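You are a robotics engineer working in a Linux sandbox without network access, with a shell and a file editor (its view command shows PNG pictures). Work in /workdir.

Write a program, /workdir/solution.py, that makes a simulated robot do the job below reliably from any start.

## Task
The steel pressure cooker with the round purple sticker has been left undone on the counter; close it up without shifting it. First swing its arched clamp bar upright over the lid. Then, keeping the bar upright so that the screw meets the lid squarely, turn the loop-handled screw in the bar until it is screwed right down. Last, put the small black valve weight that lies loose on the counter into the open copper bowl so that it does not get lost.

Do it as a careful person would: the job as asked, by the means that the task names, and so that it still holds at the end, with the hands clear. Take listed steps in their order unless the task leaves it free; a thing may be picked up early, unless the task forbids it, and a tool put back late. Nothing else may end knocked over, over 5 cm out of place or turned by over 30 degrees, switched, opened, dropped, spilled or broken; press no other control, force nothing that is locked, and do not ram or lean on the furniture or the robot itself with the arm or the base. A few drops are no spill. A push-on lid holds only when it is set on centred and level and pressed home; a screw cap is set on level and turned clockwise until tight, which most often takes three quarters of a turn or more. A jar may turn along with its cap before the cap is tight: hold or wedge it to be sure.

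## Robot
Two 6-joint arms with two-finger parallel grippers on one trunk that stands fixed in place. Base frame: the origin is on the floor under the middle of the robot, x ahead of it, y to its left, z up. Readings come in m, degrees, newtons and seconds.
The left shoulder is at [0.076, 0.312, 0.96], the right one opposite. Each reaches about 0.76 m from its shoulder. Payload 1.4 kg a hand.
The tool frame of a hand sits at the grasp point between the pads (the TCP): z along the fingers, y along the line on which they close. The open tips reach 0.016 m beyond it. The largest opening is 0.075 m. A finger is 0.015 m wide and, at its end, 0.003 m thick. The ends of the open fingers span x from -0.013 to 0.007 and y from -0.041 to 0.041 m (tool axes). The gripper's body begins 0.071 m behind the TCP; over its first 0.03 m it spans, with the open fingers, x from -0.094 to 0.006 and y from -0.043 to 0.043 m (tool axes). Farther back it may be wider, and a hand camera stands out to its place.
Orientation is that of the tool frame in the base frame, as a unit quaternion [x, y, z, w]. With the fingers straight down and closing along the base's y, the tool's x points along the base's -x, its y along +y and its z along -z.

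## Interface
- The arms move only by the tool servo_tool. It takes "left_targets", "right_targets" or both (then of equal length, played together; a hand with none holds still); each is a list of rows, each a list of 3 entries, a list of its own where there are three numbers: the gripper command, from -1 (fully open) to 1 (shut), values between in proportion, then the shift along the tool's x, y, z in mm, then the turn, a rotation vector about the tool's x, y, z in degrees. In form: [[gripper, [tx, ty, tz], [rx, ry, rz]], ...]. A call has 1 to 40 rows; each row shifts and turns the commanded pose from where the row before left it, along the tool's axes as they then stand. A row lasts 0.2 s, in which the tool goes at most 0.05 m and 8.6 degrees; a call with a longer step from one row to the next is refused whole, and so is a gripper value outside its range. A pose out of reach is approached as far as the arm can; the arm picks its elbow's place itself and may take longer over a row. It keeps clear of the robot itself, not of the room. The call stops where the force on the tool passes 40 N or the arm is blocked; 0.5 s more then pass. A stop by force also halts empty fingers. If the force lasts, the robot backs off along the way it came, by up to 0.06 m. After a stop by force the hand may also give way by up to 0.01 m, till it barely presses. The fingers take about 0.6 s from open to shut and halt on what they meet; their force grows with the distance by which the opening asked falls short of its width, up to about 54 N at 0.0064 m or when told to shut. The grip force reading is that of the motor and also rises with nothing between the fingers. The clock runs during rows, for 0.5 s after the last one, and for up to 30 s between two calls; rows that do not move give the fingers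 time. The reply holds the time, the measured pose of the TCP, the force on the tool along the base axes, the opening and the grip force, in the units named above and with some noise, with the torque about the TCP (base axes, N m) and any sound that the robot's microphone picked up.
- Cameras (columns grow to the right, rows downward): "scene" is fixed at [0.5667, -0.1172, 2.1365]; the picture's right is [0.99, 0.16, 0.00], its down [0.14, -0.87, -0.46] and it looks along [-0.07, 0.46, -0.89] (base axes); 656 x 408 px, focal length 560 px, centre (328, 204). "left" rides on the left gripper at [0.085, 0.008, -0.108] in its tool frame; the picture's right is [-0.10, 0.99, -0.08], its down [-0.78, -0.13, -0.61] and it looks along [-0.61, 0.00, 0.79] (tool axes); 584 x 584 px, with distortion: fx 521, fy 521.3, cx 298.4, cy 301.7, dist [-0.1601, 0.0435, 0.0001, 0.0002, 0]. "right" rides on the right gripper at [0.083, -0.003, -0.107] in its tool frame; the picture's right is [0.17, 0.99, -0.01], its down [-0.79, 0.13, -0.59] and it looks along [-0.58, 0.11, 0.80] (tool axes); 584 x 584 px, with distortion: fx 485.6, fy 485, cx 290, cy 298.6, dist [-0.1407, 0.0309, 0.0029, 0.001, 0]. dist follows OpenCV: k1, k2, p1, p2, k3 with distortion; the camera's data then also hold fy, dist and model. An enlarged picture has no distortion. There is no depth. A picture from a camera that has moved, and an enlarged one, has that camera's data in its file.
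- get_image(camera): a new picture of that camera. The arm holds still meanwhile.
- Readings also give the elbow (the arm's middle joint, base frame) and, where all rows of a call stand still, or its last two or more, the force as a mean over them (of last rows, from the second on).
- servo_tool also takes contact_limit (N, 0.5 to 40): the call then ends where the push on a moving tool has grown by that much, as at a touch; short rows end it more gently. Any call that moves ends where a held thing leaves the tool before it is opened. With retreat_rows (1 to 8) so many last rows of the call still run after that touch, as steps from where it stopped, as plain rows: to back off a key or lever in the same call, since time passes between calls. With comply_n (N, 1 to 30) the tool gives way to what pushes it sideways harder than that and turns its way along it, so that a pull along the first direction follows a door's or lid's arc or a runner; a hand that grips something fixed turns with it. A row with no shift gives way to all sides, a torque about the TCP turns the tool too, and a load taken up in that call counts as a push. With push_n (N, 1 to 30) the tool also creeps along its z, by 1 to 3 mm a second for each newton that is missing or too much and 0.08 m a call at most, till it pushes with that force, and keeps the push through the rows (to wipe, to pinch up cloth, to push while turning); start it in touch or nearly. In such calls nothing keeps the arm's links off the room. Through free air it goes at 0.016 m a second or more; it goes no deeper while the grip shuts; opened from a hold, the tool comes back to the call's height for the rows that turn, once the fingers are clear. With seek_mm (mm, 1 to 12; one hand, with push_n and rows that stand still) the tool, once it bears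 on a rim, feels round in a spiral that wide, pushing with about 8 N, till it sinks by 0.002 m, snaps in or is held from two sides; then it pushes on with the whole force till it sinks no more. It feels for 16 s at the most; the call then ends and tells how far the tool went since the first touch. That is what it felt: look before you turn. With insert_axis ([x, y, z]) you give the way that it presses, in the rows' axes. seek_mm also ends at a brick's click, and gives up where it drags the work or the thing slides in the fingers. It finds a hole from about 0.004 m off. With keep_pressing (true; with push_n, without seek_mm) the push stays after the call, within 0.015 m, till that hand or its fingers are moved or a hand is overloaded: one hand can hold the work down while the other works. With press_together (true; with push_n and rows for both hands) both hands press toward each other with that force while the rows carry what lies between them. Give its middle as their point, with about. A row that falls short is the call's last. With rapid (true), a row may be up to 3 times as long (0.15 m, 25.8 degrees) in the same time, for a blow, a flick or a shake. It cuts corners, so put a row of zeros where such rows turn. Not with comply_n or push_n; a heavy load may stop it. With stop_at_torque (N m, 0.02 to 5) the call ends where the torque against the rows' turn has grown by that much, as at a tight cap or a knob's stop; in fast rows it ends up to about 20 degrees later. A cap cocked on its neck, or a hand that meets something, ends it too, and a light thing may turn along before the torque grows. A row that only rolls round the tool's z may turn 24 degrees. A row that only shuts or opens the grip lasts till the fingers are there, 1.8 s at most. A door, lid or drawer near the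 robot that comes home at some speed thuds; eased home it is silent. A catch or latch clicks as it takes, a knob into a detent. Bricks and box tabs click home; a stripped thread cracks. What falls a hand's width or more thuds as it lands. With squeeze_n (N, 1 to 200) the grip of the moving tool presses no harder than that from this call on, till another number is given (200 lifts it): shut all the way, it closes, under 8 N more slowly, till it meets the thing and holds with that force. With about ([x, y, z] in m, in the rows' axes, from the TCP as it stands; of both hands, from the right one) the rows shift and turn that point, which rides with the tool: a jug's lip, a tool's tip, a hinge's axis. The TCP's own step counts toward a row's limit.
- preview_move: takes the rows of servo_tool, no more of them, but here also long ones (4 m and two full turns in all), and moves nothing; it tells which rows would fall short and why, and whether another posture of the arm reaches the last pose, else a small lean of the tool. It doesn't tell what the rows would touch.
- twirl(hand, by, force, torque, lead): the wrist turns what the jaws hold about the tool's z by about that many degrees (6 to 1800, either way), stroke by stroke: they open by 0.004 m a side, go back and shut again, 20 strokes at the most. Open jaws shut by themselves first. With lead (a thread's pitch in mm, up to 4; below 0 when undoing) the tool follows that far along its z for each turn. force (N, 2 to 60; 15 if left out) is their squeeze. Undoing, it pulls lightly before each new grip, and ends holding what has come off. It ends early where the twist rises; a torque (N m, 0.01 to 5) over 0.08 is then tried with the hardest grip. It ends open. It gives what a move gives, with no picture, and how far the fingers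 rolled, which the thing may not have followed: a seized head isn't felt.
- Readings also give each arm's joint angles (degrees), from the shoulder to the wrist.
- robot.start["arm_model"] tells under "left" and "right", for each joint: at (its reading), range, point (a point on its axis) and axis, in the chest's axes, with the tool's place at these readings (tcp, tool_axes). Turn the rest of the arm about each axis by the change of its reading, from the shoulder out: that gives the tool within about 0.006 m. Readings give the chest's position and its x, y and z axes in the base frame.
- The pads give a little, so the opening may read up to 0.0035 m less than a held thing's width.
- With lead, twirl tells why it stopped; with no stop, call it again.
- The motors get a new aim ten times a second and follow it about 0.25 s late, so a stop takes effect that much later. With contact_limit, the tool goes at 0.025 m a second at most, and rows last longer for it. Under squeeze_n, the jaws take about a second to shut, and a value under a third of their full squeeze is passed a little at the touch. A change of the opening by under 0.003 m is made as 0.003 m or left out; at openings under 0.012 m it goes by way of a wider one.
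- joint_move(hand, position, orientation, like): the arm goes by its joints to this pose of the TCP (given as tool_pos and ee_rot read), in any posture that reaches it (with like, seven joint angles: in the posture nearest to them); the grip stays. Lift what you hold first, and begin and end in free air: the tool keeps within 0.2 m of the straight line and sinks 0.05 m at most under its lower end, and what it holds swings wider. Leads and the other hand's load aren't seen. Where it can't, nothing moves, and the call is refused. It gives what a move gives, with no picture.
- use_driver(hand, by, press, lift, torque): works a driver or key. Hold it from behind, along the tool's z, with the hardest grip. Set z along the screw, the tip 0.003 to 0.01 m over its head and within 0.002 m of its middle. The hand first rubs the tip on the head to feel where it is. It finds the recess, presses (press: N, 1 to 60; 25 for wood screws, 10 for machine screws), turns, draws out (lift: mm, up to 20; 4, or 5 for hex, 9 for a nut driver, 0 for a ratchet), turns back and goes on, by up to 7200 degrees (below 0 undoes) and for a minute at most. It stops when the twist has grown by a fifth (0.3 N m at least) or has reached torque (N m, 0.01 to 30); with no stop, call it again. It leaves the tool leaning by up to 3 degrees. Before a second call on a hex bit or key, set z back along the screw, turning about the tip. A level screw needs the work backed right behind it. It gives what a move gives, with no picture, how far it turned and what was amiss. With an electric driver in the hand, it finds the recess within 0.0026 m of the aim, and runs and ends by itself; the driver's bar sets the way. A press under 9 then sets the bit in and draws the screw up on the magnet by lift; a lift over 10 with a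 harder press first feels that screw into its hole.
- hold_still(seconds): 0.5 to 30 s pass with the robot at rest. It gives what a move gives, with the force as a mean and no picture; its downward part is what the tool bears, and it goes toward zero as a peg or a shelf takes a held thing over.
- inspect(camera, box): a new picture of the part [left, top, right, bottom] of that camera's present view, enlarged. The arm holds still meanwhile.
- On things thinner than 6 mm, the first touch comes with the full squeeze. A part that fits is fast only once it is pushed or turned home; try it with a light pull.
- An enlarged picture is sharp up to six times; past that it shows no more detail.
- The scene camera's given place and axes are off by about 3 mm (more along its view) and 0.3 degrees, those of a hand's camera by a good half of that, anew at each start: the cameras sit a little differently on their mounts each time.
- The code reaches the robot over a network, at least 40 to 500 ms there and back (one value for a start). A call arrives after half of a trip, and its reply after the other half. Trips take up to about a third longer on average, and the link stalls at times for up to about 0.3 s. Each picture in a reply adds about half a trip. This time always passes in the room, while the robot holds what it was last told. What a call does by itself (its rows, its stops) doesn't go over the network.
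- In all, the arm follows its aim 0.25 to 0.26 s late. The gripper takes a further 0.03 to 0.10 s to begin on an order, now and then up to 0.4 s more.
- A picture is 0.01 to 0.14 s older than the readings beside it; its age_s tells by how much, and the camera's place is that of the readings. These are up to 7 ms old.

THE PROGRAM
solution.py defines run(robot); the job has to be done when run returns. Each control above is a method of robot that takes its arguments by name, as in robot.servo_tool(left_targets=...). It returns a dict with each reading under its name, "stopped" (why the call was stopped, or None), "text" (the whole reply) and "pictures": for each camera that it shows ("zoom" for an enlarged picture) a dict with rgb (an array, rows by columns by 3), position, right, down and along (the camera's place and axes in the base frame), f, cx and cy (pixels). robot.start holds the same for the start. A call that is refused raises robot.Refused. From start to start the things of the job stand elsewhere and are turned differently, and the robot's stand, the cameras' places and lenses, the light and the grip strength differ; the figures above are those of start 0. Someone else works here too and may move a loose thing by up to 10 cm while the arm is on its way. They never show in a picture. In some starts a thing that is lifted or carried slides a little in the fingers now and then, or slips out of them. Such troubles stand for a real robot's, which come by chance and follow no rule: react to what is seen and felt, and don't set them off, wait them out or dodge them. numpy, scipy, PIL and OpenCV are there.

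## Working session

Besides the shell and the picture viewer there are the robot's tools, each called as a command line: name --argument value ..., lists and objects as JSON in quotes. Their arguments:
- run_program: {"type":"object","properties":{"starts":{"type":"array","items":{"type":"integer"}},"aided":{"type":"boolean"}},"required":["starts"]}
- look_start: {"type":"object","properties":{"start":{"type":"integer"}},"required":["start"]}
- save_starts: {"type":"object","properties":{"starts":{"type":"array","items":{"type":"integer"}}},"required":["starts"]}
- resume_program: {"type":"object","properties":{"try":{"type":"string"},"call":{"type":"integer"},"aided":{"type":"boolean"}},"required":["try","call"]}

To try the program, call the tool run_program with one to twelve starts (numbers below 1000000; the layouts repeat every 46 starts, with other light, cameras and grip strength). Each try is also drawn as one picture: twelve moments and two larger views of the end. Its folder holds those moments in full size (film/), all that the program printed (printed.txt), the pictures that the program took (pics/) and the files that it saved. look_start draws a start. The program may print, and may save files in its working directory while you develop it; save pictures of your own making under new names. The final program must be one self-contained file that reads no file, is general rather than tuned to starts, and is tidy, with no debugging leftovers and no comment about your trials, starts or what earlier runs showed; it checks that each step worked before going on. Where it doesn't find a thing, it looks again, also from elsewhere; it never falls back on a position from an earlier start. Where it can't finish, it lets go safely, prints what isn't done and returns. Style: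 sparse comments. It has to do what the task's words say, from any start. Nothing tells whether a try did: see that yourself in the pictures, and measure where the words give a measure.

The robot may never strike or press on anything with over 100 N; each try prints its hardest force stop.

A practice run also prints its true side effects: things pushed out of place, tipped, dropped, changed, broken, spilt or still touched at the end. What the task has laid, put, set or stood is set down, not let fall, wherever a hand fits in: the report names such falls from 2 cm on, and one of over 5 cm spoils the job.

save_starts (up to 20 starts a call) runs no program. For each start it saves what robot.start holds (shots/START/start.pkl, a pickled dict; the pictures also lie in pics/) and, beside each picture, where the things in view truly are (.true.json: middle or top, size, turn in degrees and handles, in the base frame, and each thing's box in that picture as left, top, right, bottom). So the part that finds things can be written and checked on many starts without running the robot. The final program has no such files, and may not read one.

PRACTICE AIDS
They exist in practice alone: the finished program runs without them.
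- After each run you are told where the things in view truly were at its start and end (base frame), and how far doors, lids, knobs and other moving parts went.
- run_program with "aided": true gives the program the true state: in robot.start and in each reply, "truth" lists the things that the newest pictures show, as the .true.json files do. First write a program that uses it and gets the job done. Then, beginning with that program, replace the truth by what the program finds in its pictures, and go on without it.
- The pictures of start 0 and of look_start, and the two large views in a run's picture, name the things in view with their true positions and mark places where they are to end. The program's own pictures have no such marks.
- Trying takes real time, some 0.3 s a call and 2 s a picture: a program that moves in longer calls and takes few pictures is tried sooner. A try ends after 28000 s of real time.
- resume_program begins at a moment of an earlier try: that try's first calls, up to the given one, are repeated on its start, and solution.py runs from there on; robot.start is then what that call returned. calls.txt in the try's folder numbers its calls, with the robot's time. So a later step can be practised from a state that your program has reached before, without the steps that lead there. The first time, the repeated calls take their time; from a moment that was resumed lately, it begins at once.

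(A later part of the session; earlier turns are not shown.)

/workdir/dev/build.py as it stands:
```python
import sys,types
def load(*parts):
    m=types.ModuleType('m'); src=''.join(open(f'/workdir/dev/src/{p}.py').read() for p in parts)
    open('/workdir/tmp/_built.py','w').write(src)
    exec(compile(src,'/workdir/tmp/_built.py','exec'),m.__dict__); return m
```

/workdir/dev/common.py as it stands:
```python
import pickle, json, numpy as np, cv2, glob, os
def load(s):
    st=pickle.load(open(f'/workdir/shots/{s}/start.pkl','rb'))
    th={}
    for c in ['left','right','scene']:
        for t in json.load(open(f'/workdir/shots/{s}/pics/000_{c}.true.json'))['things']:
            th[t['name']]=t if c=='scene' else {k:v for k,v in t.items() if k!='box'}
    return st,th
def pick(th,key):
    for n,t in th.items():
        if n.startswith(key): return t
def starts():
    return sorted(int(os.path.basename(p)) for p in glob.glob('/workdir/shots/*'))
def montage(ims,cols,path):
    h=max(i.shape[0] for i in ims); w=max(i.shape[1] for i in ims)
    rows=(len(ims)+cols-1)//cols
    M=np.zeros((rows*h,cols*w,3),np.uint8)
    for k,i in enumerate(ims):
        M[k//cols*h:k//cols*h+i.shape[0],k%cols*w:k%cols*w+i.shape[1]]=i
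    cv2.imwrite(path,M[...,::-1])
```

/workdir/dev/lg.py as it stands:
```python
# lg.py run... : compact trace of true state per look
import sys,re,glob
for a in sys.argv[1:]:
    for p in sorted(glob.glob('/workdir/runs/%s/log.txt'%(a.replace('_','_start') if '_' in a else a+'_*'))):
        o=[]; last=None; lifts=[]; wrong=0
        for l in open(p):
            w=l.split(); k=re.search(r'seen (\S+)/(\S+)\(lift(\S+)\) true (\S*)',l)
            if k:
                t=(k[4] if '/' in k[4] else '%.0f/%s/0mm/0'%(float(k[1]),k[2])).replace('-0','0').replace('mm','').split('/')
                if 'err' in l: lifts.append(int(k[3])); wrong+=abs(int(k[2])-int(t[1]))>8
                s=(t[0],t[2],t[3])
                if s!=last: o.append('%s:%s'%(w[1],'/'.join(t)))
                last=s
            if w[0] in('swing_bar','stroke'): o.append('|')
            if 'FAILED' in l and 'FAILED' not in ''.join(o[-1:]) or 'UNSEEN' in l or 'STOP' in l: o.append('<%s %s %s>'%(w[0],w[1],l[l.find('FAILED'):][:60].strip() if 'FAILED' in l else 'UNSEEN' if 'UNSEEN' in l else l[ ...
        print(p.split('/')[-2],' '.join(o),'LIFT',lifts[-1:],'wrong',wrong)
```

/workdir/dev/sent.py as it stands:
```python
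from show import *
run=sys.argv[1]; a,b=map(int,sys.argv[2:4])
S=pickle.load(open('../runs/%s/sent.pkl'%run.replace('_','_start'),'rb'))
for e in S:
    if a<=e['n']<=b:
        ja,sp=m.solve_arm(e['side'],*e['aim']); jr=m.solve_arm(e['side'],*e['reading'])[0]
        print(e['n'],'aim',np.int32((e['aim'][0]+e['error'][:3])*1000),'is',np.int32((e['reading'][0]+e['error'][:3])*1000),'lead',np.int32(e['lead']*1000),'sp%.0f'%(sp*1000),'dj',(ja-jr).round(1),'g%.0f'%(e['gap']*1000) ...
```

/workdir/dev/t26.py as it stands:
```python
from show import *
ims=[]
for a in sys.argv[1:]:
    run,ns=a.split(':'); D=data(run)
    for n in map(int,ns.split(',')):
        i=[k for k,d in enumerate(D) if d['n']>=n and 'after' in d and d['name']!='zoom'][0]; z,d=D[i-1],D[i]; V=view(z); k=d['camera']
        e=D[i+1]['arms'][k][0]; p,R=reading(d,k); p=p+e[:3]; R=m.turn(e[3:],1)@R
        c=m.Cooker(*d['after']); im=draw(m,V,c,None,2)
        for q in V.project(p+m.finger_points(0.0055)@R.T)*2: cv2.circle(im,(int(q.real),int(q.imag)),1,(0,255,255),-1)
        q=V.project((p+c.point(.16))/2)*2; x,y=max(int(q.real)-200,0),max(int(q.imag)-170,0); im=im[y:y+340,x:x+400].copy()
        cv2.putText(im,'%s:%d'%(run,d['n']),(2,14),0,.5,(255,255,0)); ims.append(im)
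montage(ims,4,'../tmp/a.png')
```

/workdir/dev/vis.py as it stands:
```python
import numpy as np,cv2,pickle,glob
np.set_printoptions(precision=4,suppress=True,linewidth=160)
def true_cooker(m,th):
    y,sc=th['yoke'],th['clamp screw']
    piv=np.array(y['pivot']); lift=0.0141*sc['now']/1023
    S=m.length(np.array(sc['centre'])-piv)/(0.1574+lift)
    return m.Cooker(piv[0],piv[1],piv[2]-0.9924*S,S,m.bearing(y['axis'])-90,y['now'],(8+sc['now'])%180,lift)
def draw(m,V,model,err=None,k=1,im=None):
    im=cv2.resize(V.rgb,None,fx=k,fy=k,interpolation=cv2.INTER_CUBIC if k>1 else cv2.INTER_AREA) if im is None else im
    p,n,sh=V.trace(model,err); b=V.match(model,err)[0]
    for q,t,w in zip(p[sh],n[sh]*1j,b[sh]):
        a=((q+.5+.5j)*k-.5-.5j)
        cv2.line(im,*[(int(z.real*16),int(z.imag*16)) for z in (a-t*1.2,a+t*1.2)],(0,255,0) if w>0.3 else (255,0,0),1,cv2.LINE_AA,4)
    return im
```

run_program --starts '[51,97,29,30,31,33,80,83,38,40,41,43]' --aided true

```text
start 51: the program ran to its end; ended at 529 s after 274 calls; force stops 0; side effects: none; picture: runs/021_start51/film.png
truly, at the start (base frame, m): yoke of the sixth steel pressure cooker from the l middle [0.517, -0.103, 0.936], turned to 70.0 degrees (shut 0.0, open 70.0); clamp screw of the sixth steel pressure cooker fro middle [0.449, -0.085, 0.961], turned to 1023.1 degrees (shut 0.0, open 1080.0); pressure cooker valve weight middle [0.675, -0.04, 0.831], turned 11.0 degrees; copper weighing bowl middle [0.621, 0.11, 0.845], turned -34.0 degrees; clamp spindle of the sixth steel pressure cooker f middle [0.493, -0.097, 0.945], slid to 0.0131 (shut 0.0, open 0.015); gift card middle [0.473, 0.542, 0.823], turned -8.0 degrees; steel pressure cooker middle [0.593, -0.123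, 0.887], turned -105.0 degrees; pressure cooker lid middle [0.593, -0.123, 0.969], turned -105.0 degrees; coin middle [0.644, 0.423, 0.823], turned 92.0 degrees; coin middle [0.68, 0.429, 0.823], turned -88.0 degrees; card reader enter key middle [0.669, 0.469, 0.845], slid to -0.0 (shut 0.0, open 0.002); top left unit drawer middle [0.608, 0.556, 0.711], slid to 0.0 (shut 0.0, open 0.437); ink pad middle [0.776, -0.424, 0.829], turned -88.0 degrees; card reader middle [0.733, 0.496, 0.847], turned -80.0 degrees; right stock cupboard door middle [0.459, -0.347, 0.463], turned to 0.0 degrees (shut 0.0, open 108.0); shop scale tare button middle [0.833, 0.195, 0.881], slid to -0.0 (shut 0.0, open 0.002)
truly, at the end (base frame, m): yoke of the sixth steel pressure cooker from the l middle [0.595, -0.122, 0.99], turned to 0.0 degrees (shut 0.0, open 70.0); clamp screw of the sixth steel pressure cooker fro middle [0.595, -0.122, 1.052], turned to -0.0 degrees (shut 0.0, open 1080.0); pressure cooker valve weight middle [0.621, 0.135, 0.833], turned -25.0 degrees; copper weighing bowl middle [0.621, 0.127, 0.845], turned -32.0 degrees; clamp spindle of the sixth steel pressure cooker f middle [0.595, -0.122, 1.004], slid to -0.0 (shut 0.0, open 0.015); pressure cooker lid middle [0.595, -0.122, 0.969], turned -107.0 degrees
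truly, parts that move: yoke of the sixth steel pressure cooker from the l turns from 0 (shut) to 70 (open) degrees: 70 at the start, -0 to 70 on the way, 0 at the end; clamp screw of the sixth steel pressure cooker fro turns from 0 (shut) to 1080 (open) degrees: 1023.1 at the start, -0 to 1023.1 on the way, -0 at the end; clamp spindle of the sixth steel pressure cooker f slides from 0 (shut) to 15 (open) mm: 13.1 at the start, -0 to 13.1 on the way, -0 at the end; card reader enter key slides from 0 (shut) to 2 (open) mm: -0 at the start, -0 to -0 on the way, -0 at the end; top left unit drawer slides from 0 (shut) to 437 (open) mm: 0 at the start, 0 to 0 on the way, 0 at the end; right stock cupboard door turns from 0 (shut) to 108 (open) degrees: 0 at the start, 0 to 0 on the way, 0 at the end; shop scale tare button slides from 0 (shut) to 2 (open) mm: -0 at the start, -0 to -0 on the way, -0 at the end; counter kettle bail turns from 0 (shut) to 70 (open) degrees: 0 at the start, 0 to 0 on the way, 0 at the end
Trouble: the weight is not where it was
Done: the cooker is closed and the valve weight is in the bowl.
END 0/0/2mm/-2 cpu 139

start 97: the program ran to its end; ended at 398 s after 249 calls; force stops 0; side effects: none; picture: runs/021_start97/film.png
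truly, at the start (base frame, m): yoke of the sixth steel pressure cooker from the l middle [0.517, -0.103, 0.936], turned to 70.0 degrees (shut 0.0, open 70.0); clamp screw of the sixth steel pressure cooker fro middle [0.449, -0.085, 0.961], turned to 1023.1 degrees (shut 0.0, open 1080.0); pressure cooker valve weight middle [0.675, -0.04, 0.831], turned 11.0 degrees; copper weighing bowl middle [0.621, 0.11, 0.845], turned -34.0 degrees; clamp spindle of the sixth steel pressure cooker f middle [0.493, -0.097, 0.945], slid to 0.0131 (shut 0.0, open 0.015); gift card middle [0.473, 0.542, 0.823], turned -8.0 degrees; steel pressure cooker middle [0.593, -0.123, 0.887], turned -105.0 degrees; pressure cooker lid middle [0.593, -0.123, 0.969], turned -105.0 degrees; coin middle [0.644, 0.423, 0.823], turned 92.0 degrees; coin middle [0.68, 0.429, 0.823], turned -88.0 degrees; card reader enter key middle [0.669, 0.469, 0.845], slid to -0.0 (shut 0.0, open 0.002); card reader cancel key middle [0.664, 0.499, 0.845], slid to -0.0 (shut 0.0, open 0.002); card reader five key middle [0.696, 0.489, 0.85], slid to -0.0 (shut 0.0, open 0.002); top left unit drawer middle [0.608, 0.556, 0.711], slid to 0.0 (shut 0.0, open 0.437); card reader middle [0.733, 0.496, 0.847], turned -80.0 degrees; right stock cupboard door middle [0.459, -0.347, 0.463], turned to 0.0 degrees (shut 0.0, open 108.0)
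truly, at the end (base frame, m): yoke of the sixth steel pressure cooker from the l middle [0.595, -0.122, 0.99], turned to 0.0 degrees (shut 0.0, open 70.0); clamp screw of the sixth steel pressure cooker fro middle [0.595, -0.122, 1.052], turned to -0.0 degrees (shut 0.0, open 1080.0); pressure cooker valve weight middle [0.658, -0.057, 0.831], turned 24.0 degrees; copper weighing bowl middle [0.621, 0.11, 0.845], turned -34.0 degrees; clamp spindle of the sixth steel pressure cooker f middle [0.595, -0.122, 1.004], slid to -0.0 (shut 0.0, open 0.015); pressure cooker lid middle [0.595, -0.122, 0.969], turned -106.0 degrees
truly, parts that move: yoke of the sixth steel pressure cooker from the l turns from 0 (shut) to 70 (open) degrees: 70 at the start, -0 to 70 on the way, 0 at the end; clamp screw of the sixth steel pressure cooker fro turns from 0 (shut) to 1080 (open) degrees: 1023.1 at the start, -0 to 1023.1 on the way, -0 at the end; clamp spindle of the sixth steel pressure cooker f slides from 0 (shut) to 15 (open) mm: 13.1 at the start, -0 to 13.1 on the way, -0 at the end; card reader enter key slides from 0 (shut) to 2 (open) mm: -0 at the start, -0 to -0 on the way, -0 at the end; card reader cancel key slides from 0 (shut) to 2 (open) mm: -0 at the start, -0 to -0 on the way, -0 at the end; card reader five key slides from 0 (shut) to 2 (open) mm: -0 at the start, -0 to -0 on the way, -0 at the end; top left unit drawer slides from 0 (shut) to 437 (open) mm: 0 at the start, 0 to 0 on the way, 0 at the end; right stock cupboard door turns from 0 (shut) to 108 (open) degrees: 0 at the start, 0 to 0 on the way, 0 at the end
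Trouble: neither arm can safely get at the work
Trouble: neither arm can safely get at the work
Trouble: neither arm can safely get at the work
Trouble: neither arm can safely get at the work
Trouble: neither arm can safely get at the work
Not done: the cooker is closed, but the valve weight is not in the bowl.
END 0/0/2mm/-2 cpu 169

start 29: the program ran to its end; ended at 528 s after 305 calls; force stops 0; side effects: none; picture: runs/021_start29/film.png
truly, at the start (base frame, m): yoke of the sixth steel pressure cooker from the l middle [0.621, 0.07, 0.999], turned to 70.0 degrees (shut 0.0, open 70.0); clamp screw of the sixth steel pressure cooker fro middle [0.564, 0.118, 1.026], turned to 1023.1 degrees (shut 0.0, open 1080.0); pressure cooker valve weight middle [0.687, 0.212, 0.889], turned -75.0 degrees; copper weighing bowl middle [0.782, 0.297, 0.904], turned -93.0 degrees; clamp spindle of the sixth steel pressure cooker f middle [0.601, 0.087, 1.009], slid to 0.0138 (shut 0.0, open 0.016); steel pressure cooker middle [0.684, 0.017, 0.948], turned -130.0 degrees; right stock cupboard door middle [0.545, -0.235, 0.501], turned to 0.0 degrees (shut 0.0, open 108.0); pressure cooker lid middle [0.684, 0.017, 1.035], turned -130.0 degrees; left stock cupboard door middle [0.537, 0.201, 0.501], turned to 0.0 degrees (shut 0.0, open 108.0)
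truly, at the end (base frame, m): yoke of the sixth steel pressure cooker from the l middle [0.69, 0.014, 1.057], turned to 0.0 degrees (shut 0.0, open 70.0); clamp screw of the sixth steel pressure cooker fro middle [0.69, 0.014, 1.122], turned to -0.0 degrees (shut 0.0, open 1080.0); pressure cooker valve weight middle [0.811, 0.286, 0.89], turned -175.0 degrees; copper weighing bowl middle [0.782, 0.297, 0.904], turned -93.0 degrees
truly, parts that move: yoke of the sixth steel pressure cooker from the l turns from 0 (shut) to 70 (open) degrees: 70 at the start, -0 to 70 on the way, 0 at the end; clamp screw of the sixth steel pressure cooker fro turns from 0 (shut) to 1080 (open) degrees: 1023.1 at the start, -0 to 1025.1 on the way, -0 at the end; clamp spindle of the sixth steel pressure cooker f slides from 0 (shut) to 16 (open) mm: 13.8 at the start, 0 to 13.8 on the way, -0 at the end; right stock cupboard door turns from 0 (shut) to 108 (open) degrees: 0 at the start, 0 to 0 on the way, 0 at the end; left stock cupboard door turns from 0 (shut) to 108 (open) degrees: 0 at the start, 0 to 0 on the way, 0 at the end; shop scale tare button slides from 0 (shut) to 2 (open) mm: -0 at the start, -0 to -0 on the way, -0 at the end; counter kettle bail turns from 0 (shut) to 70 (open) degrees: -0 at the start, -0 to -0 on the way, -0 at the end
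Trouble: the bowl is not where it was
Done: the cooker is closed and the valve weight is in the bowl.
END 0/0/7mm/-3 cpu 163

start 30: the program ran to its end; ended at 407 s after 253 calls; force stops 0; side effects: none; picture: runs/021_start30/film.png
truly, at the start (base frame, m): yoke of the sixth steel pressure cooker from the l middle [0.614, -0.031, 1.081], turned to 70.0 degrees (shut 0.0, open 70.0); clamp screw of the sixth steel pressure cooker fro middle [0.566, -0.096, 1.111], turned to 1023.1 degrees (shut 0.0, open 1080.0); pressure cooker valve weight middle [0.514, 0.208, 0.961], turned 94.0 degrees; copper weighing bowl middle [0.718, 0.385, 0.977], turned 43.0 degrees; left stock cupboard door middle [0.493, 0.23, 0.539], turned to 0.0 degrees (shut 0.0, open 108.0); right stock cupboard door middle [0.541, -0.241, 0.539], turned to 0.0 degrees (shut 0.0, open 108.0); clamp spindle of the sixth steel pressure cooker f middle [0.597, -0.054, 1.092], slid to 0.015 (shut 0.0, open 0.017)
truly, at the end (base frame, m): yoke of the sixth steel pressure cooker from the l middle [0.653, 0.054, 1.144], turned to 1.3 degrees (shut 0.0, open 70.0); clamp screw of the sixth steel pressure cooker fro middle [0.652, 0.053, 1.215], turned to 1.6 degrees (shut 0.0, open 1080.0); pressure cooker valve weight middle [0.744, 0.394, 0.963], turned 115.0 degrees; copper weighing bowl middle [0.718, 0.385, 0.977], turned 43.0 degrees
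truly, parts that move: yoke of the sixth steel pressure cooker from the l turns from 0 (shut) to 70 (open) degrees: 70 at the start, -0 to 70 on the way, 1.3 at the end; clamp screw of the sixth steel pressure cooker fro turns from 0 (shut) to 1080 (open) degrees: 1023.1 at the start, -0 to 1023.1 on the way, 1.6 at the end; left stock cupboard door turns from 0 (shut) to 108 (open) degrees: 0 at the start, 0 to 0 on the way, 0 at the end; right stock cupboard door turns from 0 (shut) to 108 (open) degrees: 0 at the start, 0 to 0 on the way, 0 at the end; clamp spindle of the sixth steel pressure cooker f slides from 0 (shut) to 17 (open) mm: 15 at the start, 0 to 15 on the way, 0 at the end; card reader enter key slides from 0 (shut) to 2 (open) mm: -0 at the start, -0 to -0 on the way, -0 at the end; card reader five key slides from 0 (shut) to 2 (open) mm: -0 at the start, -0 to -0 on the way, -0 at the end; card reader cancel key slides from 0 (shut) to 2 (open) mm: -0 at the start, -0 to -0 on the way, -0 at the end
Done: the cooker is closed and the valve weight is in the bowl.
END 1/2/18mm/-21 cpu 126

start 31: the program ran to its end; ended at 384 s after 244 calls; force stops 0; side effects: none; picture: runs/021_start31/film.png
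truly, at the start (base frame, m): yoke of the sixth steel pressure cooker from the l middle [0.484, -0.177, 0.972], turned to 70.0 degrees (shut 0.0, open 70.0); clamp screw of the sixth steel pressure cooker fro middle [0.446, -0.238, 0.998], turned to 1023.1 degrees (shut 0.0, open 1080.0); pressure cooker valve weight middle [0.405, 0.024, 0.865], turned 145.0 degrees; copper weighing bowl middle [0.659, 0.177, 0.879], turned 93.0 degrees; clamp spindle of the sixth steel pressure cooker f middle [0.471, -0.199, 0.981], slid to 0.0134 (shut 0.0, open 0.016); steel pressure cooker middle [0.527, -0.11, 0.922], turned -32.0 degrees; coin middle [0.587, 0.451, 0.857], turned -89.0 degrees; pressure cooker lid middle [0.527, -0.11, 1.006], turned -32.0 degrees; coin middle [0.624, 0.456, 0.857], turned -89.0 degrees; gift card middle [0.416, 0.576, 0.856], turned -9.0 degrees; card reader enter key middle [0.614, 0.497, 0.879], slid to -0.0 (shut 0.0, open 0.002); ink pad middle [0.701, -0.418, 0.863], turned -89.0 degrees; card reader cancel key middle [0.609, 0.528, 0.879], slid to -0.0 (shut 0.0, open 0.002); card reader five key middle [0.642, 0.517, 0.885], slid to -0.0 (shut 0.0, open 0.002); card reader middle [0.68, 0.523, 0.881], turned -81.0 degrees; shop scale tare button middle [0.775, 0.214, 0.916], slid to -0.0 (shut 0.0, open 0.002)
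truly, at the end (base frame, m): yoke of the sixth steel pressure cooker from the l middle [0.521, -0.124, 1.028], turned to 0.0 degrees (shut 0.0, open 70.0); clamp screw of the sixth steel pressure cooker fro middle [0.521, -0.124, 1.091], turned to -0.0 degrees (shut 0.0, open 1080.0); pressure cooker valve weight middle [0.657, 0.184, 0.866], turned 180.0 degrees; copper weighing bowl middle [0.648, 0.182, 0.879], turned 94.0 degrees; clamp spindle of the sixth steel pressure cooker f middle [0.521, -0.124, 1.041], slid to -0.0 (shut 0.0, open 0.016); pressure cooker lid middle [0.522, -0.123, 1.006], turned -51.0 degrees; steel pressure cooker middle [0.521, -0.124, 0.922], turned -52.0 degrees
truly, parts that move: yoke of the sixth steel pressure cooker from the l turns from 0 (shut) to 70 (open) degrees: 70 at the start, -0 to 70 on the way, 0 at the end; clamp screw of the sixth steel pressure cooker fro turns from 0 (shut) to 1080 (open) degrees: 1023.1 at the start, -0 to 1080 on the way, -0 at the end; clamp spindle of the sixth steel pressure cooker f slides from 0 (shut) to 16 (open) mm: 13.4 at the start, -0 to 14.1 on the way, -0 at the end; card reader enter key slides from 0 (shut) to 2 (open) mm: -0 at the start, -0 to -0 on the way, -0 at the end; card reader cancel key slides from 0 (shut) to 2 (open) mm: -0 at the start, -0 to -0 on the way, -0 at the end; card reader five key slides from 0 (shut) to 2 (open) mm: -0 at the start, -0 to -0 on the way, -0 at the end; shop scale tare button slides from 0 (shut) to 2 (open) mm: -0 at the start, -0 to -0 on the way, -0 at the end; right stock cupboard door turns from 0 (shut) to 108 (open) degrees: 0 at the start, 0 to 0 on the way, 0 at the end
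Done: the cooker is closed and the valve weight is in the bowl.
END 0/0/15mm/-20 cpu 124

start 33: the program ran to its end; ended at 432 s after 235 calls; force stops 0; side effects: none; picture: runs/021_start33/film.png
truly, at the start (base frame, m): yoke of the sixth steel pressure cooker from the l middle [0.494, -0.443, 0.984], turned to 70.0 degrees (shut 0.0, open 70.0); clamp screw of the sixth steel pressure cooker fro middle [0.504, -0.371, 1.011], turned to 1023.1 degrees (shut 0.0, open 1080.0); pressure cooker valve weight middle [0.559, -0.345, 0.875], turned 97.0 degrees; copper weighing bowl middle [0.723, -0.471, 0.89], turned 36.0 degrees; steel pressure cooker middle [0.484, -0.524, 0.933], turned 173.0 degrees; pressure cooker lid middle [0.484, -0.524, 1.019], turned 173.0 degrees; clamp spindle of the sixth steel pressure cooker f middle [0.498, -0.418, 0.993], slid to 0.0136 (shut 0.0, open 0.016); right stock cupboard door middle [0.212, -0.604, 0.494], turned to 0.0 degrees (shut 0.0, open 108.0); ink pad middle [0.385, -0.894, 0.874], turned -133.0 degrees; guarantee card middle [0.276, -0.968, 0.867], turned -43.0 degrees
truly, at the end (base frame, m): yoke of the sixth steel pressure cooker from the l middle [0.484, -0.524, 1.041], turned to 0.0 degrees (shut 0.0, open 70.0); clamp screw of the sixth steel pressure cooker fro middle [0.484, -0.524, 1.105], turned to 0.0 degrees (shut 0.0, open 1080.0); pressure cooker valve weight middle [0.733, -0.468, 0.877], turned 95.0 degrees; copper weighing bowl middle [0.721, -0.469, 0.89], turned 35.0 degrees; clamp spindle of the sixth steel pressure cooker f middle [0.484, -0.524, 1.055], slid to -0.0 (shut 0.0, open 0.016); pressure cooker lid middle [0.484, -0.524, 1.019], turned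 172.0 degrees; steel pressure cooker middle [0.484, -0.524, 0.933], turned 172.0 degrees
truly, parts that move: yoke of the sixth steel pressure cooker from the l turns from 0 (shut) to 70 (open) degrees: 70 at the start, -0 to 70 on the way, 0 at the end; clamp screw of the sixth steel pressure cooker fro turns from 0 (shut) to 1080 (open) degrees: 1023.1 at the start, -0 to 1023.1 on the way, 0 at the end; clamp spindle of the sixth steel pressure cooker f slides from 0 (shut) to 16 (open) mm: 13.6 at the start, 0 to 13.6 on the way, -0 at the end; right stock cupboard door turns from 0 (shut) to 108 (open) degrees: 0 at the start, 0 to 0 on the way, 0 at the end; shop scale tare button slides from 0 (shut) to 2 (open) mm: -0 at the start, -0 to -0 on the way, -0 at the end; counter kettle bail turns from 0 (shut) to 70 (open) degrees: -0 at the start, -0 to -0 on the way, -0 at the end; left stock cupboard door turns from 0 (shut) to 108 (open) degrees: 0 at the start, 0 to 0 on the way, 0 at the end; card reader enter key slides from 0 (shut) to 2 (open) mm: -0 at the start, -0 to -0 on the way, -0 at the end
Done: the cooker is closed and the valve weight is in the bowl.
END 0/0/0mm/-1 cpu 125

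start 80: the program ran to its end; ended at 354 s after 219 calls; force stops 0; side effects: none; picture: runs/021_start80/film.png
truly, at the start (base frame, m): yoke of the sixth steel pressure cooker from the l middle [0.491, 0.397, 0.966], turned to 70.0 degrees (shut 0.0, open 70.0); clamp screw of the sixth steel pressure cooker fro middle [0.437, 0.349, 0.992], turned to 1023.1 degrees (shut 0.0, open 1080.0); pressure cooker valve weight middle [0.444, 0.587, 0.859], turned -90.0 degrees; copper weighing bowl middle [0.614, 0.639, 0.873], turned -94.0 degrees; clamp spindle of the sixth steel pressure cooker f middle [0.472, 0.38, 0.975], slid to 0.0134 (shut 0.0, open 0.016); steel pressure cooker middle [0.551, 0.45, 0.916], turned -48.0 degrees; pressure cooker lid middle [0.551, 0.45, 1.0], turned -48.0 degrees; shop scale tare button middle [0.549, 0.86, 0.91], slid to -0.0 (shut 0.0, open 0.002); left stock cupboard door middle [0.32, 0.508, 0.483], turned to 0.0 degrees (shut 0.0, open 108.0)
truly, at the end (base frame, m): yoke of the sixth steel pressure cooker from the l middle [0.549, 0.454, 1.022], turned to 0.0 degrees (shut 0.0, open 70.0); clamp screw of the sixth steel pressure cooker fro middle [0.549, 0.454, 1.085], turned to -0.0 degrees (shut 0.0, open 1080.0); pressure cooker valve weight middle [0.622, 0.646, 0.861], turned -91.0 degrees; copper weighing bowl middle [0.614, 0.639, 0.873], turned -94.0 degrees; clamp spindle of the sixth steel pressure cooker f middle [0.549, 0.454, 1.036], slid to -0.0 (shut 0.0, open 0.016); pressure cooker lid middle [0.549, 0.454, 1.0], turned -54.0 degrees; steel pressure cooker middle [0.549, 0.454, 0.916], turned -54.0 degrees
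truly, parts that move: yoke of the sixth steel pressure cooker from the l turns from 0 (shut) to 70 (open) degrees: 70 at the start, -0 to 70 on the way, 0 at the end; clamp screw of the sixth steel pressure cooker fro turns from 0 (shut) to 1080 (open) degrees: 1023.1 at the start, -0 to 1023.1 on the way, -0 at the end; clamp spindle of the sixth steel pressure cooker f slides from 0 (shut) to 16 (open) mm: 13.4 at the start, 0 to 13.4 on the way, -0 at the end; shop scale tare button slides from 0 (shut) to 2 (open) mm: -0 at the start, -0 to -0 on the way, -0 at the end; left stock cupboard door turns from 0 (shut) to 108 (open) degrees: 0 at the start, 0 to 0 on the way, 0 at the end; counter kettle bail turns from 0 (shut) to 70 (open) degrees: 0 at the start, 0 to 0 on the way, 0 at the end
Done: the cooker is closed and the valve weight is in the bowl.
END 0/0/4mm/-5 cpu 120

start 83: the program ran to its end; ended at 470 s after 277 calls; force stops 0; side effects: none; picture: runs/021_start83/film.png
truly, at the start (base frame, m): yoke of the sixth steel pressure cooker from the l middle [0.663, 0.094, 1.076], turned to 70.0 degrees (shut 0.0, open 70.0); clamp screw of the sixth steel pressure cooker fro middle [0.585, 0.075, 1.105], turned to 1023.1 degrees (shut 0.0, open 1080.0); pressure cooker valve weight middle [0.603, 0.324, 0.956], turned 112.0 degrees; copper weighing bowl middle [0.643, 0.457, 0.972], turned -21.0 degrees; coin middle [0.399, 0.644, 0.947], turned -87.0 degrees; card reader enter key middle [0.427, 0.701, 0.972], slid to -0.0 (shut 0.0, open 0.002); card reader cancel key middle [0.402, 0.725, 0.972], slid to -0.0 (shut 0.0, open 0.002); card reader five key middle [0.438, 0.737, 0.978], slid to -0.0 (shut 0.0, open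 0.002); coin middle [0.511, 0.711, 0.947], turned 162.0 degrees; card reader middle [0.468, 0.769, 0.974], turned -43.0 degrees
truly, at the end (base frame, m): yoke of the sixth steel pressure cooker from the l middle [0.751, 0.114, 1.139], turned to 0.0 degrees (shut 0.0, open 70.0); clamp screw of the sixth steel pressure cooker fro middle [0.751, 0.114, 1.209], turned to 0.0 degrees (shut 0.0, open 1080.0); pressure cooker valve weight middle [0.657, 0.457, 0.958], turned 124.0 degrees; copper weighing bowl middle [0.643, 0.457, 0.972], turned -21.0 degrees; coin middle [0.399, 0.644, 0.947], turned -87.0 degrees; card reader enter key middle [0.427, 0.701, 0.972], slid to -0.0 (shut 0.0, open 0.002); card reader cancel key middle [0.402, 0.725, 0.972], slid to -0.0 (shut 0.0, open 0.002); card reader five key middle [0.438, 0.737, 0.978], slid to -0.0 (shut 0.0, open 0.002)
truly, parts that move: yoke of the sixth steel pressure cooker from the l turns from 0 (shut) to 70 (open) degrees: 70 at the start, -0 to 70 on the way, 0 at the end; clamp screw of the sixth steel pressure cooker fro turns from 0 (shut) to 1080 (open) degrees: 1023.1 at the start, -0 to 1023.1 on the way, 0 at the end; card reader enter key slides from 0 (shut) to 2 (open) mm: -0 at the start, -0 to -0 on the way, -0 at the end; card reader cancel key slides from 0 (shut) to 2 (open) mm: -0 at the start, -0 to -0 on the way, -0 at the end; card reader five key slides from 0 (shut) to 2 (open) mm: -0 at the start, -0 to -0 on the way, -0 at the end; clamp spindle of the sixth steel pressure cooker f slides from 0 (shut) to 17 (open) mm: 15 at the start, 0 to 15 on the way, -0 at the end; shop scale tare button slides from 0 (shut) to 2 (open) mm: -0 at the start, -0 to -0 on the way, -0 at the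 end; left stock cupboard door turns from 0 (shut) to 108 (open) degrees: 0 at the start, 0 to 0 on the way, 0 at the end
Trouble: the bar does not stay upright
Trouble: the weight is not where it was
Done: the cooker is closed and the valve weight is in the bowl.
END 0/0/1mm/1 cpu 161

start 38: the program ran to its end; ended at 465 s after 232 calls; force stops 0; side effects: pressure cooker valve weight was let fall 2 cm into its place; picture: runs/021_start38/film.png
truly, at the start (base frame, m): yoke of the sixth steel pressure cooker from the l middle [0.538, -0.051, 1.099], turned to 70.0 degrees (shut 0.0, open 70.0); clamp screw of the sixth steel pressure cooker fro middle [0.492, 0.016, 1.129], turned to 1023.1 degrees (shut 0.0, open 1080.0); pressure cooker valve weight middle [0.446, 0.065, 0.977], turned 148.0 degrees; copper weighing bowl middle [0.714, 0.07, 0.994], turned 15.0 degrees; coin middle [0.639, 0.458, 0.968], turned -78.0 degrees; gift card middle [0.481, 0.641, 0.968], turned -10.0 degrees; clamp spindle of the sixth steel pressure cooker f middle [0.522, -0.027, 1.109], slid to 0.0152 (shut 0.0, open 0.018)
truly, at the end (base frame, m): yoke of the sixth steel pressure cooker from the l middle [0.592, -0.125, 1.162], turned to 0.0 degrees (shut 0.0, open 70.0); clamp screw of the sixth steel pressure cooker fro middle [0.592, -0.125, 1.234], turned to 0.0 degrees (shut 0.0, open 1080.0); pressure cooker valve weight middle [0.744, 0.057, 0.979], turned -31.0 degrees; copper weighing bowl middle [0.712, 0.071, 0.994], turned 15.0 degrees; clamp spindle of the sixth steel pressure cooker f middle [0.592, -0.125, 1.178], slid to -0.0 (shut 0.0, open 0.018); pressure cooker lid middle [0.592, -0.125, 1.138], turned -149.0 degrees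; steel pressure cooker middle [0.592, -0.125, 1.042], turned -149.0 degrees
truly, parts that move: yoke of the sixth steel pressure cooker from the l turns from 0 (shut) to 70 (open) degrees: 70 at the start, -0 to 70 on the way, 0 at the end; clamp screw of the sixth steel pressure cooker fro turns from 0 (shut) to 1080 (open) degrees: 1023.1 at the start, -0 to 1023.1 on the way, 0 at the end; clamp spindle of the sixth steel pressure cooker f slides from 0 (shut) to 18 (open) mm: 15.2 at the start, -0 to 15.2 on the way, -0 at the end; shop scale tare button slides from 0 (shut) to 2 (open) mm: -0 at the start, -0 to -0 on the way, -0 at the end
Done: the cooker is closed and the valve weight is in the bowl.
END 0/0/3mm/-3 cpu 119

start 40: the program ran to its end; ended at 409 s after 219 calls; force stops 0; side effects: none; picture: runs/021_start40/film.png
truly, at the start (base frame, m): yoke of the sixth steel pressure cooker from the l middle [0.666, -0.03, 0.973], turned to 70.0 degrees (shut 0.0, open 70.0); clamp screw of the sixth steel pressure cooker fro middle [0.61, -0.077, 1.0], turned to 1023.1 degrees (shut 0.0, open 1080.0); pressure cooker valve weight middle [0.678, 0.244, 0.864], turned 137.0 degrees; copper weighing bowl middle [0.798, 0.31, 0.879], turned 134.0 degrees; clamp spindle of the sixth steel pressure cooker f middle [0.646, -0.047, 0.982], slid to 0.0136 (shut 0.0, open 0.016); gift card middle [0.561, 0.686, 0.855], turned -4.0 degrees; steel pressure cooker middle [0.728, 0.022, 0.922], turned -50.0 degrees; pressure cooker lid middle [0.728, 0.022, 1.008], turned -50.0 degrees; coin middle [0.747, 0.576, 0.856], turned 96.0 degrees
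truly, at the end (base frame, m): yoke of the sixth steel pressure cooker from the l middle [0.726, 0.022, 1.03], turned to 0.0 degrees (shut 0.0, open 70.0); clamp screw of the sixth steel pressure cooker fro middle [0.725, 0.022, 1.094], turned to -0.0 degrees (shut 0.0, open 1080.0); pressure cooker valve weight middle [0.814, 0.33, 0.866], turned 117.0 degrees; copper weighing bowl middle [0.796, 0.311, 0.879], turned 133.0 degrees
truly, parts that move: yoke of the sixth steel pressure cooker from the l turns from 0 (shut) to 70 (open) degrees: 70 at the start, -0 to 70 on the way, 0 at the end; clamp screw of the sixth steel pressure cooker fro turns from 0 (shut) to 1080 (open) degrees: 1023.1 at the start, -0 to 1023.1 on the way, -0 at the end; clamp spindle of the sixth steel pressure cooker f slides from 0 (shut) to 16 (open) mm: 13.6 at the start, 0 to 13.6 on the way, -0 at the end; counter kettle bail turns from 0 (shut) to 70 (open) degrees: 0 at the start, 0 to 0 on the way, 0 at the end; shop scale tare button slides from 0 (shut) to 2 (open) mm: -0 at the start, -0 to -0 on the way, -0 at the end; left stock cupboard door turns from 0 (shut) to 108 (open) degrees: 0 at the start, 0 to 0 on the way, 0 at the end; top left unit drawer slides from 0 (shut) to 456 (open) mm: 0 at the start, 0 to 0 on the way, 0 at the end
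Done: the cooker is closed and the valve weight is in the bowl.
END 0/0/2mm/-1 cpu 117

start 41: the program ran to its end; ended at 440 s after 228 calls; force stops 0; side effects: none; picture: runs/021_start41/film.png
truly, at the start (base frame, m): yoke of the sixth steel pressure cooker from the l middle [0.52, 0.319, 1.075], turned to 70.0 degrees (shut 0.0, open 70.0); clamp screw of the sixth steel pressure cooker fro middle [0.503, 0.241, 1.103], turned to 1023.1 degrees (shut 0.0, open 1080.0); pressure cooker valve weight middle [0.435, 0.598, 0.956], turned -33.0 degrees; copper weighing bowl middle [0.374, 0.722, 0.972], turned -53.0 degrees; steel pressure cooker middle [0.538, 0.406, 1.019], turned -12.0 degrees; pressure cooker lid middle [0.538, 0.406, 1.113], turned -12.0 degrees; clamp spindle of the sixth steel pressure cooker f middle [0.514, 0.292, 1.085], slid to 0.0148 (shut 0.0, open 0.017)
truly, at the end (base frame, m): yoke of the sixth steel pressure cooker from the l middle [0.535, 0.404, 1.136], turned to 0.0 degrees (shut 0.0, open 70.0); clamp screw of the sixth steel pressure cooker fro middle [0.535, 0.404, 1.206], turned to -0.0 degrees (shut 0.0, open 1080.0); pressure cooker valve weight middle [0.377, 0.72, 0.958], turned -15.0 degrees; copper weighing bowl middle [0.372, 0.723, 0.972], turned -53.0 degrees; pressure cooker lid middle [0.535, 0.404, 1.113], turned -14.0 degrees; steel pressure cooker middle [0.535, 0.404, 1.019], turned -14.0 degrees
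truly, parts that move: yoke of the sixth steel pressure cooker from the l turns from 0 (shut) to 70 (open) degrees: 70 at the start, 0 to 70 on the way, 0 at the end; clamp screw of the sixth steel pressure cooker fro turns from 0 (shut) to 1080 (open) degrees: 1023.1 at the start, -0 to 1023.1 on the way, -0 at the end; clamp spindle of the sixth steel pressure cooker f slides from 0 (shut) to 17 (open) mm: 14.8 at the start, 0 to 14.8 on the way, -0 at the end; shop scale tare button slides from 0 (shut) to 2 (open) mm: -0 at the start, -0 to -0 on the way, -0 at the end; card reader enter key slides from 0 (shut) to 2 (open) mm: -0 at the start, -0 to -0 on the way, -0 at the end; card reader five key slides from 0 (shut) to 2 (open) mm: -0 at the start, -0 to -0 on the way, -0 at the end; card reader cancel key slides from 0 (shut) to 2 (open) mm: -0 at the start, -0 to -0 on the way, -0 at the end
Done: the cooker is closed and the valve weight is in the bowl.
END 0/0/4mm/-2 cpu 119

start 43: the program ran to its end; ended at 362 s after 239 calls; force stops 0; side effects: pressure cooker valve weight was let fall 3 cm into its place; picture: runs/021_start43/film.png
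truly, at the start (base frame, m): yoke of the sixth steel pressure cooker from the l middle [0.545, 0.112, 1.108], turned to 70.0 degrees (shut 0.0, open 70.0); clamp screw of the sixth steel pressure cooker fro middle [0.492, 0.048, 1.138], turned to 1023.1 degrees (shut 0.0, open 1080.0); pressure cooker valve weight middle [0.58, 0.502, 0.985], turned -54.0 degrees; copper weighing bowl middle [0.739, 0.459, 1.002], turned 122.0 degrees; clamp spindle of the sixth steel pressure cooker f middle [0.526, 0.089, 1.119], slid to 0.0153 (shut 0.0, open 0.018); steel pressure cooker middle [0.603, 0.183, 1.051], turned -39.0 degrees; pressure cooker lid middle [0.603, 0.183, 1.148], turned -39.0 degrees
truly, at the end (base frame, m): yoke of the sixth steel pressure cooker from the l middle [0.603, 0.182, 1.173], turned to 0.0 degrees (shut 0.0, open 70.0); clamp screw of the sixth steel pressure cooker fro middle [0.603, 0.182, 1.245], turned to -0.0 degrees (shut 0.0, open 1080.0); pressure cooker valve weight middle [0.727, 0.455, 0.988], turned -53.0 degrees; copper weighing bowl middle [0.733, 0.457, 1.002], turned 122.0 degrees; clamp spindle of the sixth steel pressure cooker f middle [0.603, 0.182, 1.188], slid to -0.0 (shut 0.0, open 0.018); pressure cooker lid middle [0.603, 0.182, 1.148], turned -39.0 degrees; steel pressure cooker middle [0.603, 0.182, 1.051], turned -39.0 degrees
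truly, parts that move: yoke of the sixth steel pressure cooker from the l turns from 0 (shut) to 70 (open) degrees: 70 at the start, -0 to 70 on the way, 0 at the end; clamp screw of the sixth steel pressure cooker fro turns from 0 (shut) to 1080 (open) degrees: 1023.1 at the start, -0 to 1023.1 on the way, -0 at the end; clamp spindle of the sixth steel pressure cooker f slides from 0 (shut) to 18 (open) mm: 15.3 at the start, -0 to 15.3 on the way, -0 at the end; shop scale tare button slides from 0 (shut) to 2 (open) mm: -0 at the start, -0 to -0 on the way, -0 at the end; card reader enter key slides from 0 (shut) to 2 (open) mm: -0 at the start, -0 to -0 on the way, -0 at the end; card reader cancel key slides from 0 (shut) to 2 (open) mm: -0 at the start, -0 to -0 on the way, -0 at the end; card reader five key slides from 0 (shut) to 2 (open) mm: -0 at the start, -0 to -0 on the way, -0 at the end
Done: the cooker is closed and the valve weight is in the bowl.
END 0/0/1mm/0 cpu 124
```

```bash
cd /workdir/dev; cp -r src ../tmp/src_021; python3 lg.py 021_30 021_31 021_83 021_29; sed -n '/^close_cooker [0-9]*  $/,$p' ../runs/021_start97/log.txt | cut -c1-130 | head -22
```

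```text
021_start30 13:70/1023/0/0 24:70/1016/1/1 26:60/1016/1/2 28:38/1016/1/0 30:20/1016/2/0 32:7/1016/4/-2 34:1/1016/4/-2 36:0/1016/3/-2 42:0/1016/4/-2 | | | | | | | | 199:3/2/18/-21 205:2/2/18/-21 208:1/2/18/-21 | LIFT [55] wrong 2
021_start31 13:70/1080/15/-20 26:65/1079/15/-20 28:37/1079/16/-19 30:18/1079/16/-19 32:6/1079/16/-19 34:1/1080/16/-19 36:0/1080/16/-19 | | 71:1/969/16/-19 82:0/879/16/-19 | | | | | 190:0/9/16/-20 199:0/0/15/-20 | <STOP 236 row 1 (row 1: the arm can't take that pose from this posture;> LIFT [69] wrong 0
021_start83 12:70/1023/0/0 22:70/1021/0/1 24:57/1021/0/1 26:39/1021/0/1 28:22/1021/0/1 30:8/1021/1/1 32:2/1021/1/1 34:0/1021/1/1 40:70/1021/1/1 | <turn_screw 40 FAILED the bar does not stay upright> 62:70/1008/2/3 64:56/1008/2/3 66:39/1007/1/1 68:22/1007/1/1 70:7/1007/1/1 72:1/1007/1/1 74:0/1007/1/1 80:6/1007/1/1 | 99:0/927/0/1 | 111:3/801/0/1 122:0/725/1/1 | | 159:3/439/1/1 170:0/362/1/1 | | | <align 239 UNSEEN> <pick 240 FAILED the weight is not where it was> LIFT [76] wrong 0
021_start29 12:70/1023/0/0 23:66/1022/6/-4 25:37/1022/7/-2 27:22/1021/7/-2 29:7/1020/7/-2 31:0/1020/7/-2 | | | | | | 167:0/10/7/-3 | <align 214 UNSEEN> <align 222 UNSEEN> <align 230 UNSEEN> <carry 241 FAILED the bowl is not where it was> LIFT [82] wrong 0
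close_cooker 202  
 travel 203  left [32, -45, 111, 48, 90, 0] gap 6.7 
 spot_bowl 206  sup 0.65 [0.613, 0.102, 0.827, 0.919, -0.005, -0.005] 
 spot_weight 208  sup 0.82 [0.668, -0.048, 0.827, 0.919, -0.059, 0.0] true [0.675, -0.04, 0.831] 0 
 plan_fetch 208  left 237 
 plan_fetch 208  right 750 
  travel 210  left [24, 58, 52, 19, 83, 49] gap 0.0 
  align 211  err [-11, -10, 13] [-3, -26, 14] sup 0.81 Weight 
  align 214  err [-10, -8, 12] [-2, -26, 15] sup 0.81 Weight 
  align 219  err [1, 0, 6] [1, -27, 15] sup 0.82 Weight 
 pull 227  left [25, 54, 63, 12, 84, 51] gap 0.0 
 travel 228  left [24, -45, 110, 49, 89, 0] gap 0.0 
 spot_bowl 231  sup 0.66 [0.613, 0.102, 0.827, 0.919, -0.005, -0.004] 
 spot_weight 233  sup 0.74 [0.651, -0.065, 0.827, 0.919, -0.046, 0.0] true [0.658, -0.057, 0.831] 0 
 plan_fetch 233  left 550 
 plan_fetch 233  right 1456 
stow_weight 233  FAILED neither arm can safely get at the work
 spot_bowl 235  sup 0.67 [0.613, 0.102, 0.827, 0.919, -0.005, -0.003] 
 spot_weight 237  sup 0.74 [0.651, -0.065, 0.827, 0.919, -0.046, 0.0] true [0.658, -0.057, 0.831] 0 
 plan_fetch 237  left 553 
 plan_fetch 237  right 1453 
stow_weight 237  FAILED neither arm can safely get at the work
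```

```bash
cd /workdir/dev; grep -B9 "^close_cooker [0-9]*  $" ../runs/021_start30/log.txt | cut -c1-110; python3 sent.py 021_30 190 208 | cut -c1-150;  head -6 ../runs/021_start31/log.txt | cut -c1-140; python3 sent.py 021_31 0 13; python3 sent.py 021_83 32 40; python3 t26.py 021_30:187,196,199; cp ../tmp/a.png ../tmp/b.png; python3 show.py 021_31:12,13 021_29:214 021_97:211,214,219 021_83:34,40
```

```text
   watch 183 seen 0.1/10(lift+6) true -0/10/4mm/-2 err [16, -4, -20] [30, 26, 3] sup 0.51 
   watch 186 seen 0.2/362(lift+14) true -0/2/4mm/-2 err [16, -5, -20] [31, 30, 4] sup 0.40 
  stroke 195  skew 51 False
  watch 199 seen 2.8/2(lift+5) true 3/2/18mm/-21 err [16, -2, -18] [28, 26, 6] sup 0.50 
   watch 205 seen 2.1/2(lift+30) true 2/2/18mm/-21 err [15, -2, -20] [25, 22, 5] sup 0.52 
   watch 208 seen 1.6/2(lift+46) true 1/2/18mm/-21 err [15, -2, -20] [27, 19, 2] sup 0.51 
  stroke 210  skew 33 True
  watch 215 seen 1.6/2(lift+55) true 1/2/18mm/-21 err [17, -1, -19] [31, 22, 4] sup 0.52 
 turn_screw 215  
close_cooker 215  
190 aim [ 657   82 1222] is [ 649   66 1220] lead [ 5 14  5] sp62 dj [-1.4  0.8 -1.1 -0.2  1.3  0.3] g6
191 aim [ 669   81 1219] is [ 663   72 1222] lead [ 7 14  2] sp55 dj [-0.8  0.9 -0.6 -0.2  0.9  0.3] g6
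192 aim [ 677   74 1215] is [ 671   69 1223] lead [ 6 10 -1] sp48 dj [-0.6  1.1 -0.6  0.4  0.6  0.4] g6
193 aim [ 685   64 1209] is [ 679   63 1222] lead [ 6  6 -7] sp41 dj [-0.1  1.4 -0.6  0.8  0.7  0.1] g6
194 aim [ 669   68 1216] is [ 669   57 1219] lead [0 0 0] sp51 dj [-0.7 -0.8  0.9  0.7  1.1  0.2] g6
195 aim [ 590   77 1215] is [ 594   75 1209] lead [ 0  9 -1] sp111 dj [ 0.2 -0.9  0.6 -0.8  0.2 -0.5] g6
196 aim [ 587   15 1225] is [ 586   16 1228] lead [-3  3  4] sp78 dj [ 0.1  0.5 -0.6  0.6  0.1 -0.4] g6
197 aim [ 591   11 1220] is [ 591   13 1220] lead [ 0  0 -1] sp77 dj [ 0.2  0.4 -0.4 -0.4  0.2 -0.5] g6
200 aim [ 582   56 1216] is [ 584   52 1211] lead [ 0 -1  0] sp105 dj [-0.3 -1.1  0.7  0.1 -0.6  0.5] g6
201 aim [ 595   60 1219] is [ 591   60 1224] lead [-1  2  3] sp97 dj [-0.4  0.6 -0.4  0.8 -0.5  0.6] g6
202 aim [ 619   58 1213] is [ 616   58 1215] lead [ 2  0 -2] sp84 dj [-0.3  0.5 -0.7  0.9 -0.4  0.6] g6
203 aim [ 621   64 1213] is [ 618   61 1214] lead [ 3  0 -2] sp84 dj [-0.4  0.2 -0.4  0.7 -0.1  0.6] g6
206 aim [ 621   68 1215] is [ 618   63 1213] lead [2 2 0] sp83 dj [-0.6 -0.  -0.5  0.9 -0.3  0.5] g6
raise_arms 4  
 spot_cooker 6  sup 0.70 [0.525, -0.129, 0.0, 0.953, 218.137, 73.886, 8.652, 0.013] 
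 spot_bowl 8  sup 0.64 [0.661, 0.172, 0.858, 0.953, -0.0, -0.004] 
  travel 11  left [76, 38, 111, -62, 135, -74] gap 70.0 
  watch 13 seen 72.5/1081(lift+20) true 70/1080/15mm/-20 err [-1, -3, -10] [32, -21, 13] sup 0.45 
  align 18  err [-1, -3, -10] [31, -24, 14] sup 0.61 Cooker 
1 aim [ 289  298 1163] is [ 287  299 1162] lead [0 0 0] sp171 dj [-0.2 -0.2  0.4 -0.7 -0.4 -0.1] g75
3 aim [ 289 -298 1163] is [ 287 -298 1163] lead [0 0 0] sp171 dj [-0.8 -0.1  0.5 -0.8 -1.  -0.3] g75
9 aim [ 289  298 1163] is [ 288  299 1163] lead [0 0 0] sp171 dj [-0.3 -0.2  0.5 -0.6 -0.6 -0.1] g70
10 aim [ 333 -170  983] is [ 296 -165 1091] lead [0 0 0] sp173 dj [ -0.2  26.8  -0.  -35.6  14.4 -23.4] g70
11 aim [ 333 -170  983] is [ 331 -170  986] lead [0 0 0] sp173 dj [-0.1  0.7 -0.4 -0.4  0.3 -0.5] g70
33 aim [ 747  119 1179] is [ 741  115 1189] lead [ 2 -2 -3] sp20 dj [-0.   1.2 -1.1  1.4  1.8 -0.2] g9
35 aim [ 747  119 1179] is [ 743  117 1187] lead [ 2 -2 -3] sp20 dj [ 0.   0.7 -0.   0.3  0.7 -0.1] g28
36 aim [ 737  119 1183] is [ 737  117 1186] lead [ 2 -2 -3] sp28 dj [-0.2 -0.4  0.5  0.8 -0.  -0. ] g28
37 aim [ 716  131 1179] is [ 716  127 1180] lead [ 0  1 -3] sp49 dj [-0.4 -0.1 -0.3  1.2 -0.2  0.1] g28
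38 aim [ 690  146 1176] is [ 693  143 1167] lead [ 0  3 -1] sp76 dj [-0.3 -0.9  0.4 -0.6 -0.2  0.1] g28
39 aim [ 660  158 1180] is [ 663  157 1171] lead [-2  3  6] sp100 dj [-0.2 -0.6 -0.2 -0.3 -0.5  0.3] g28
```

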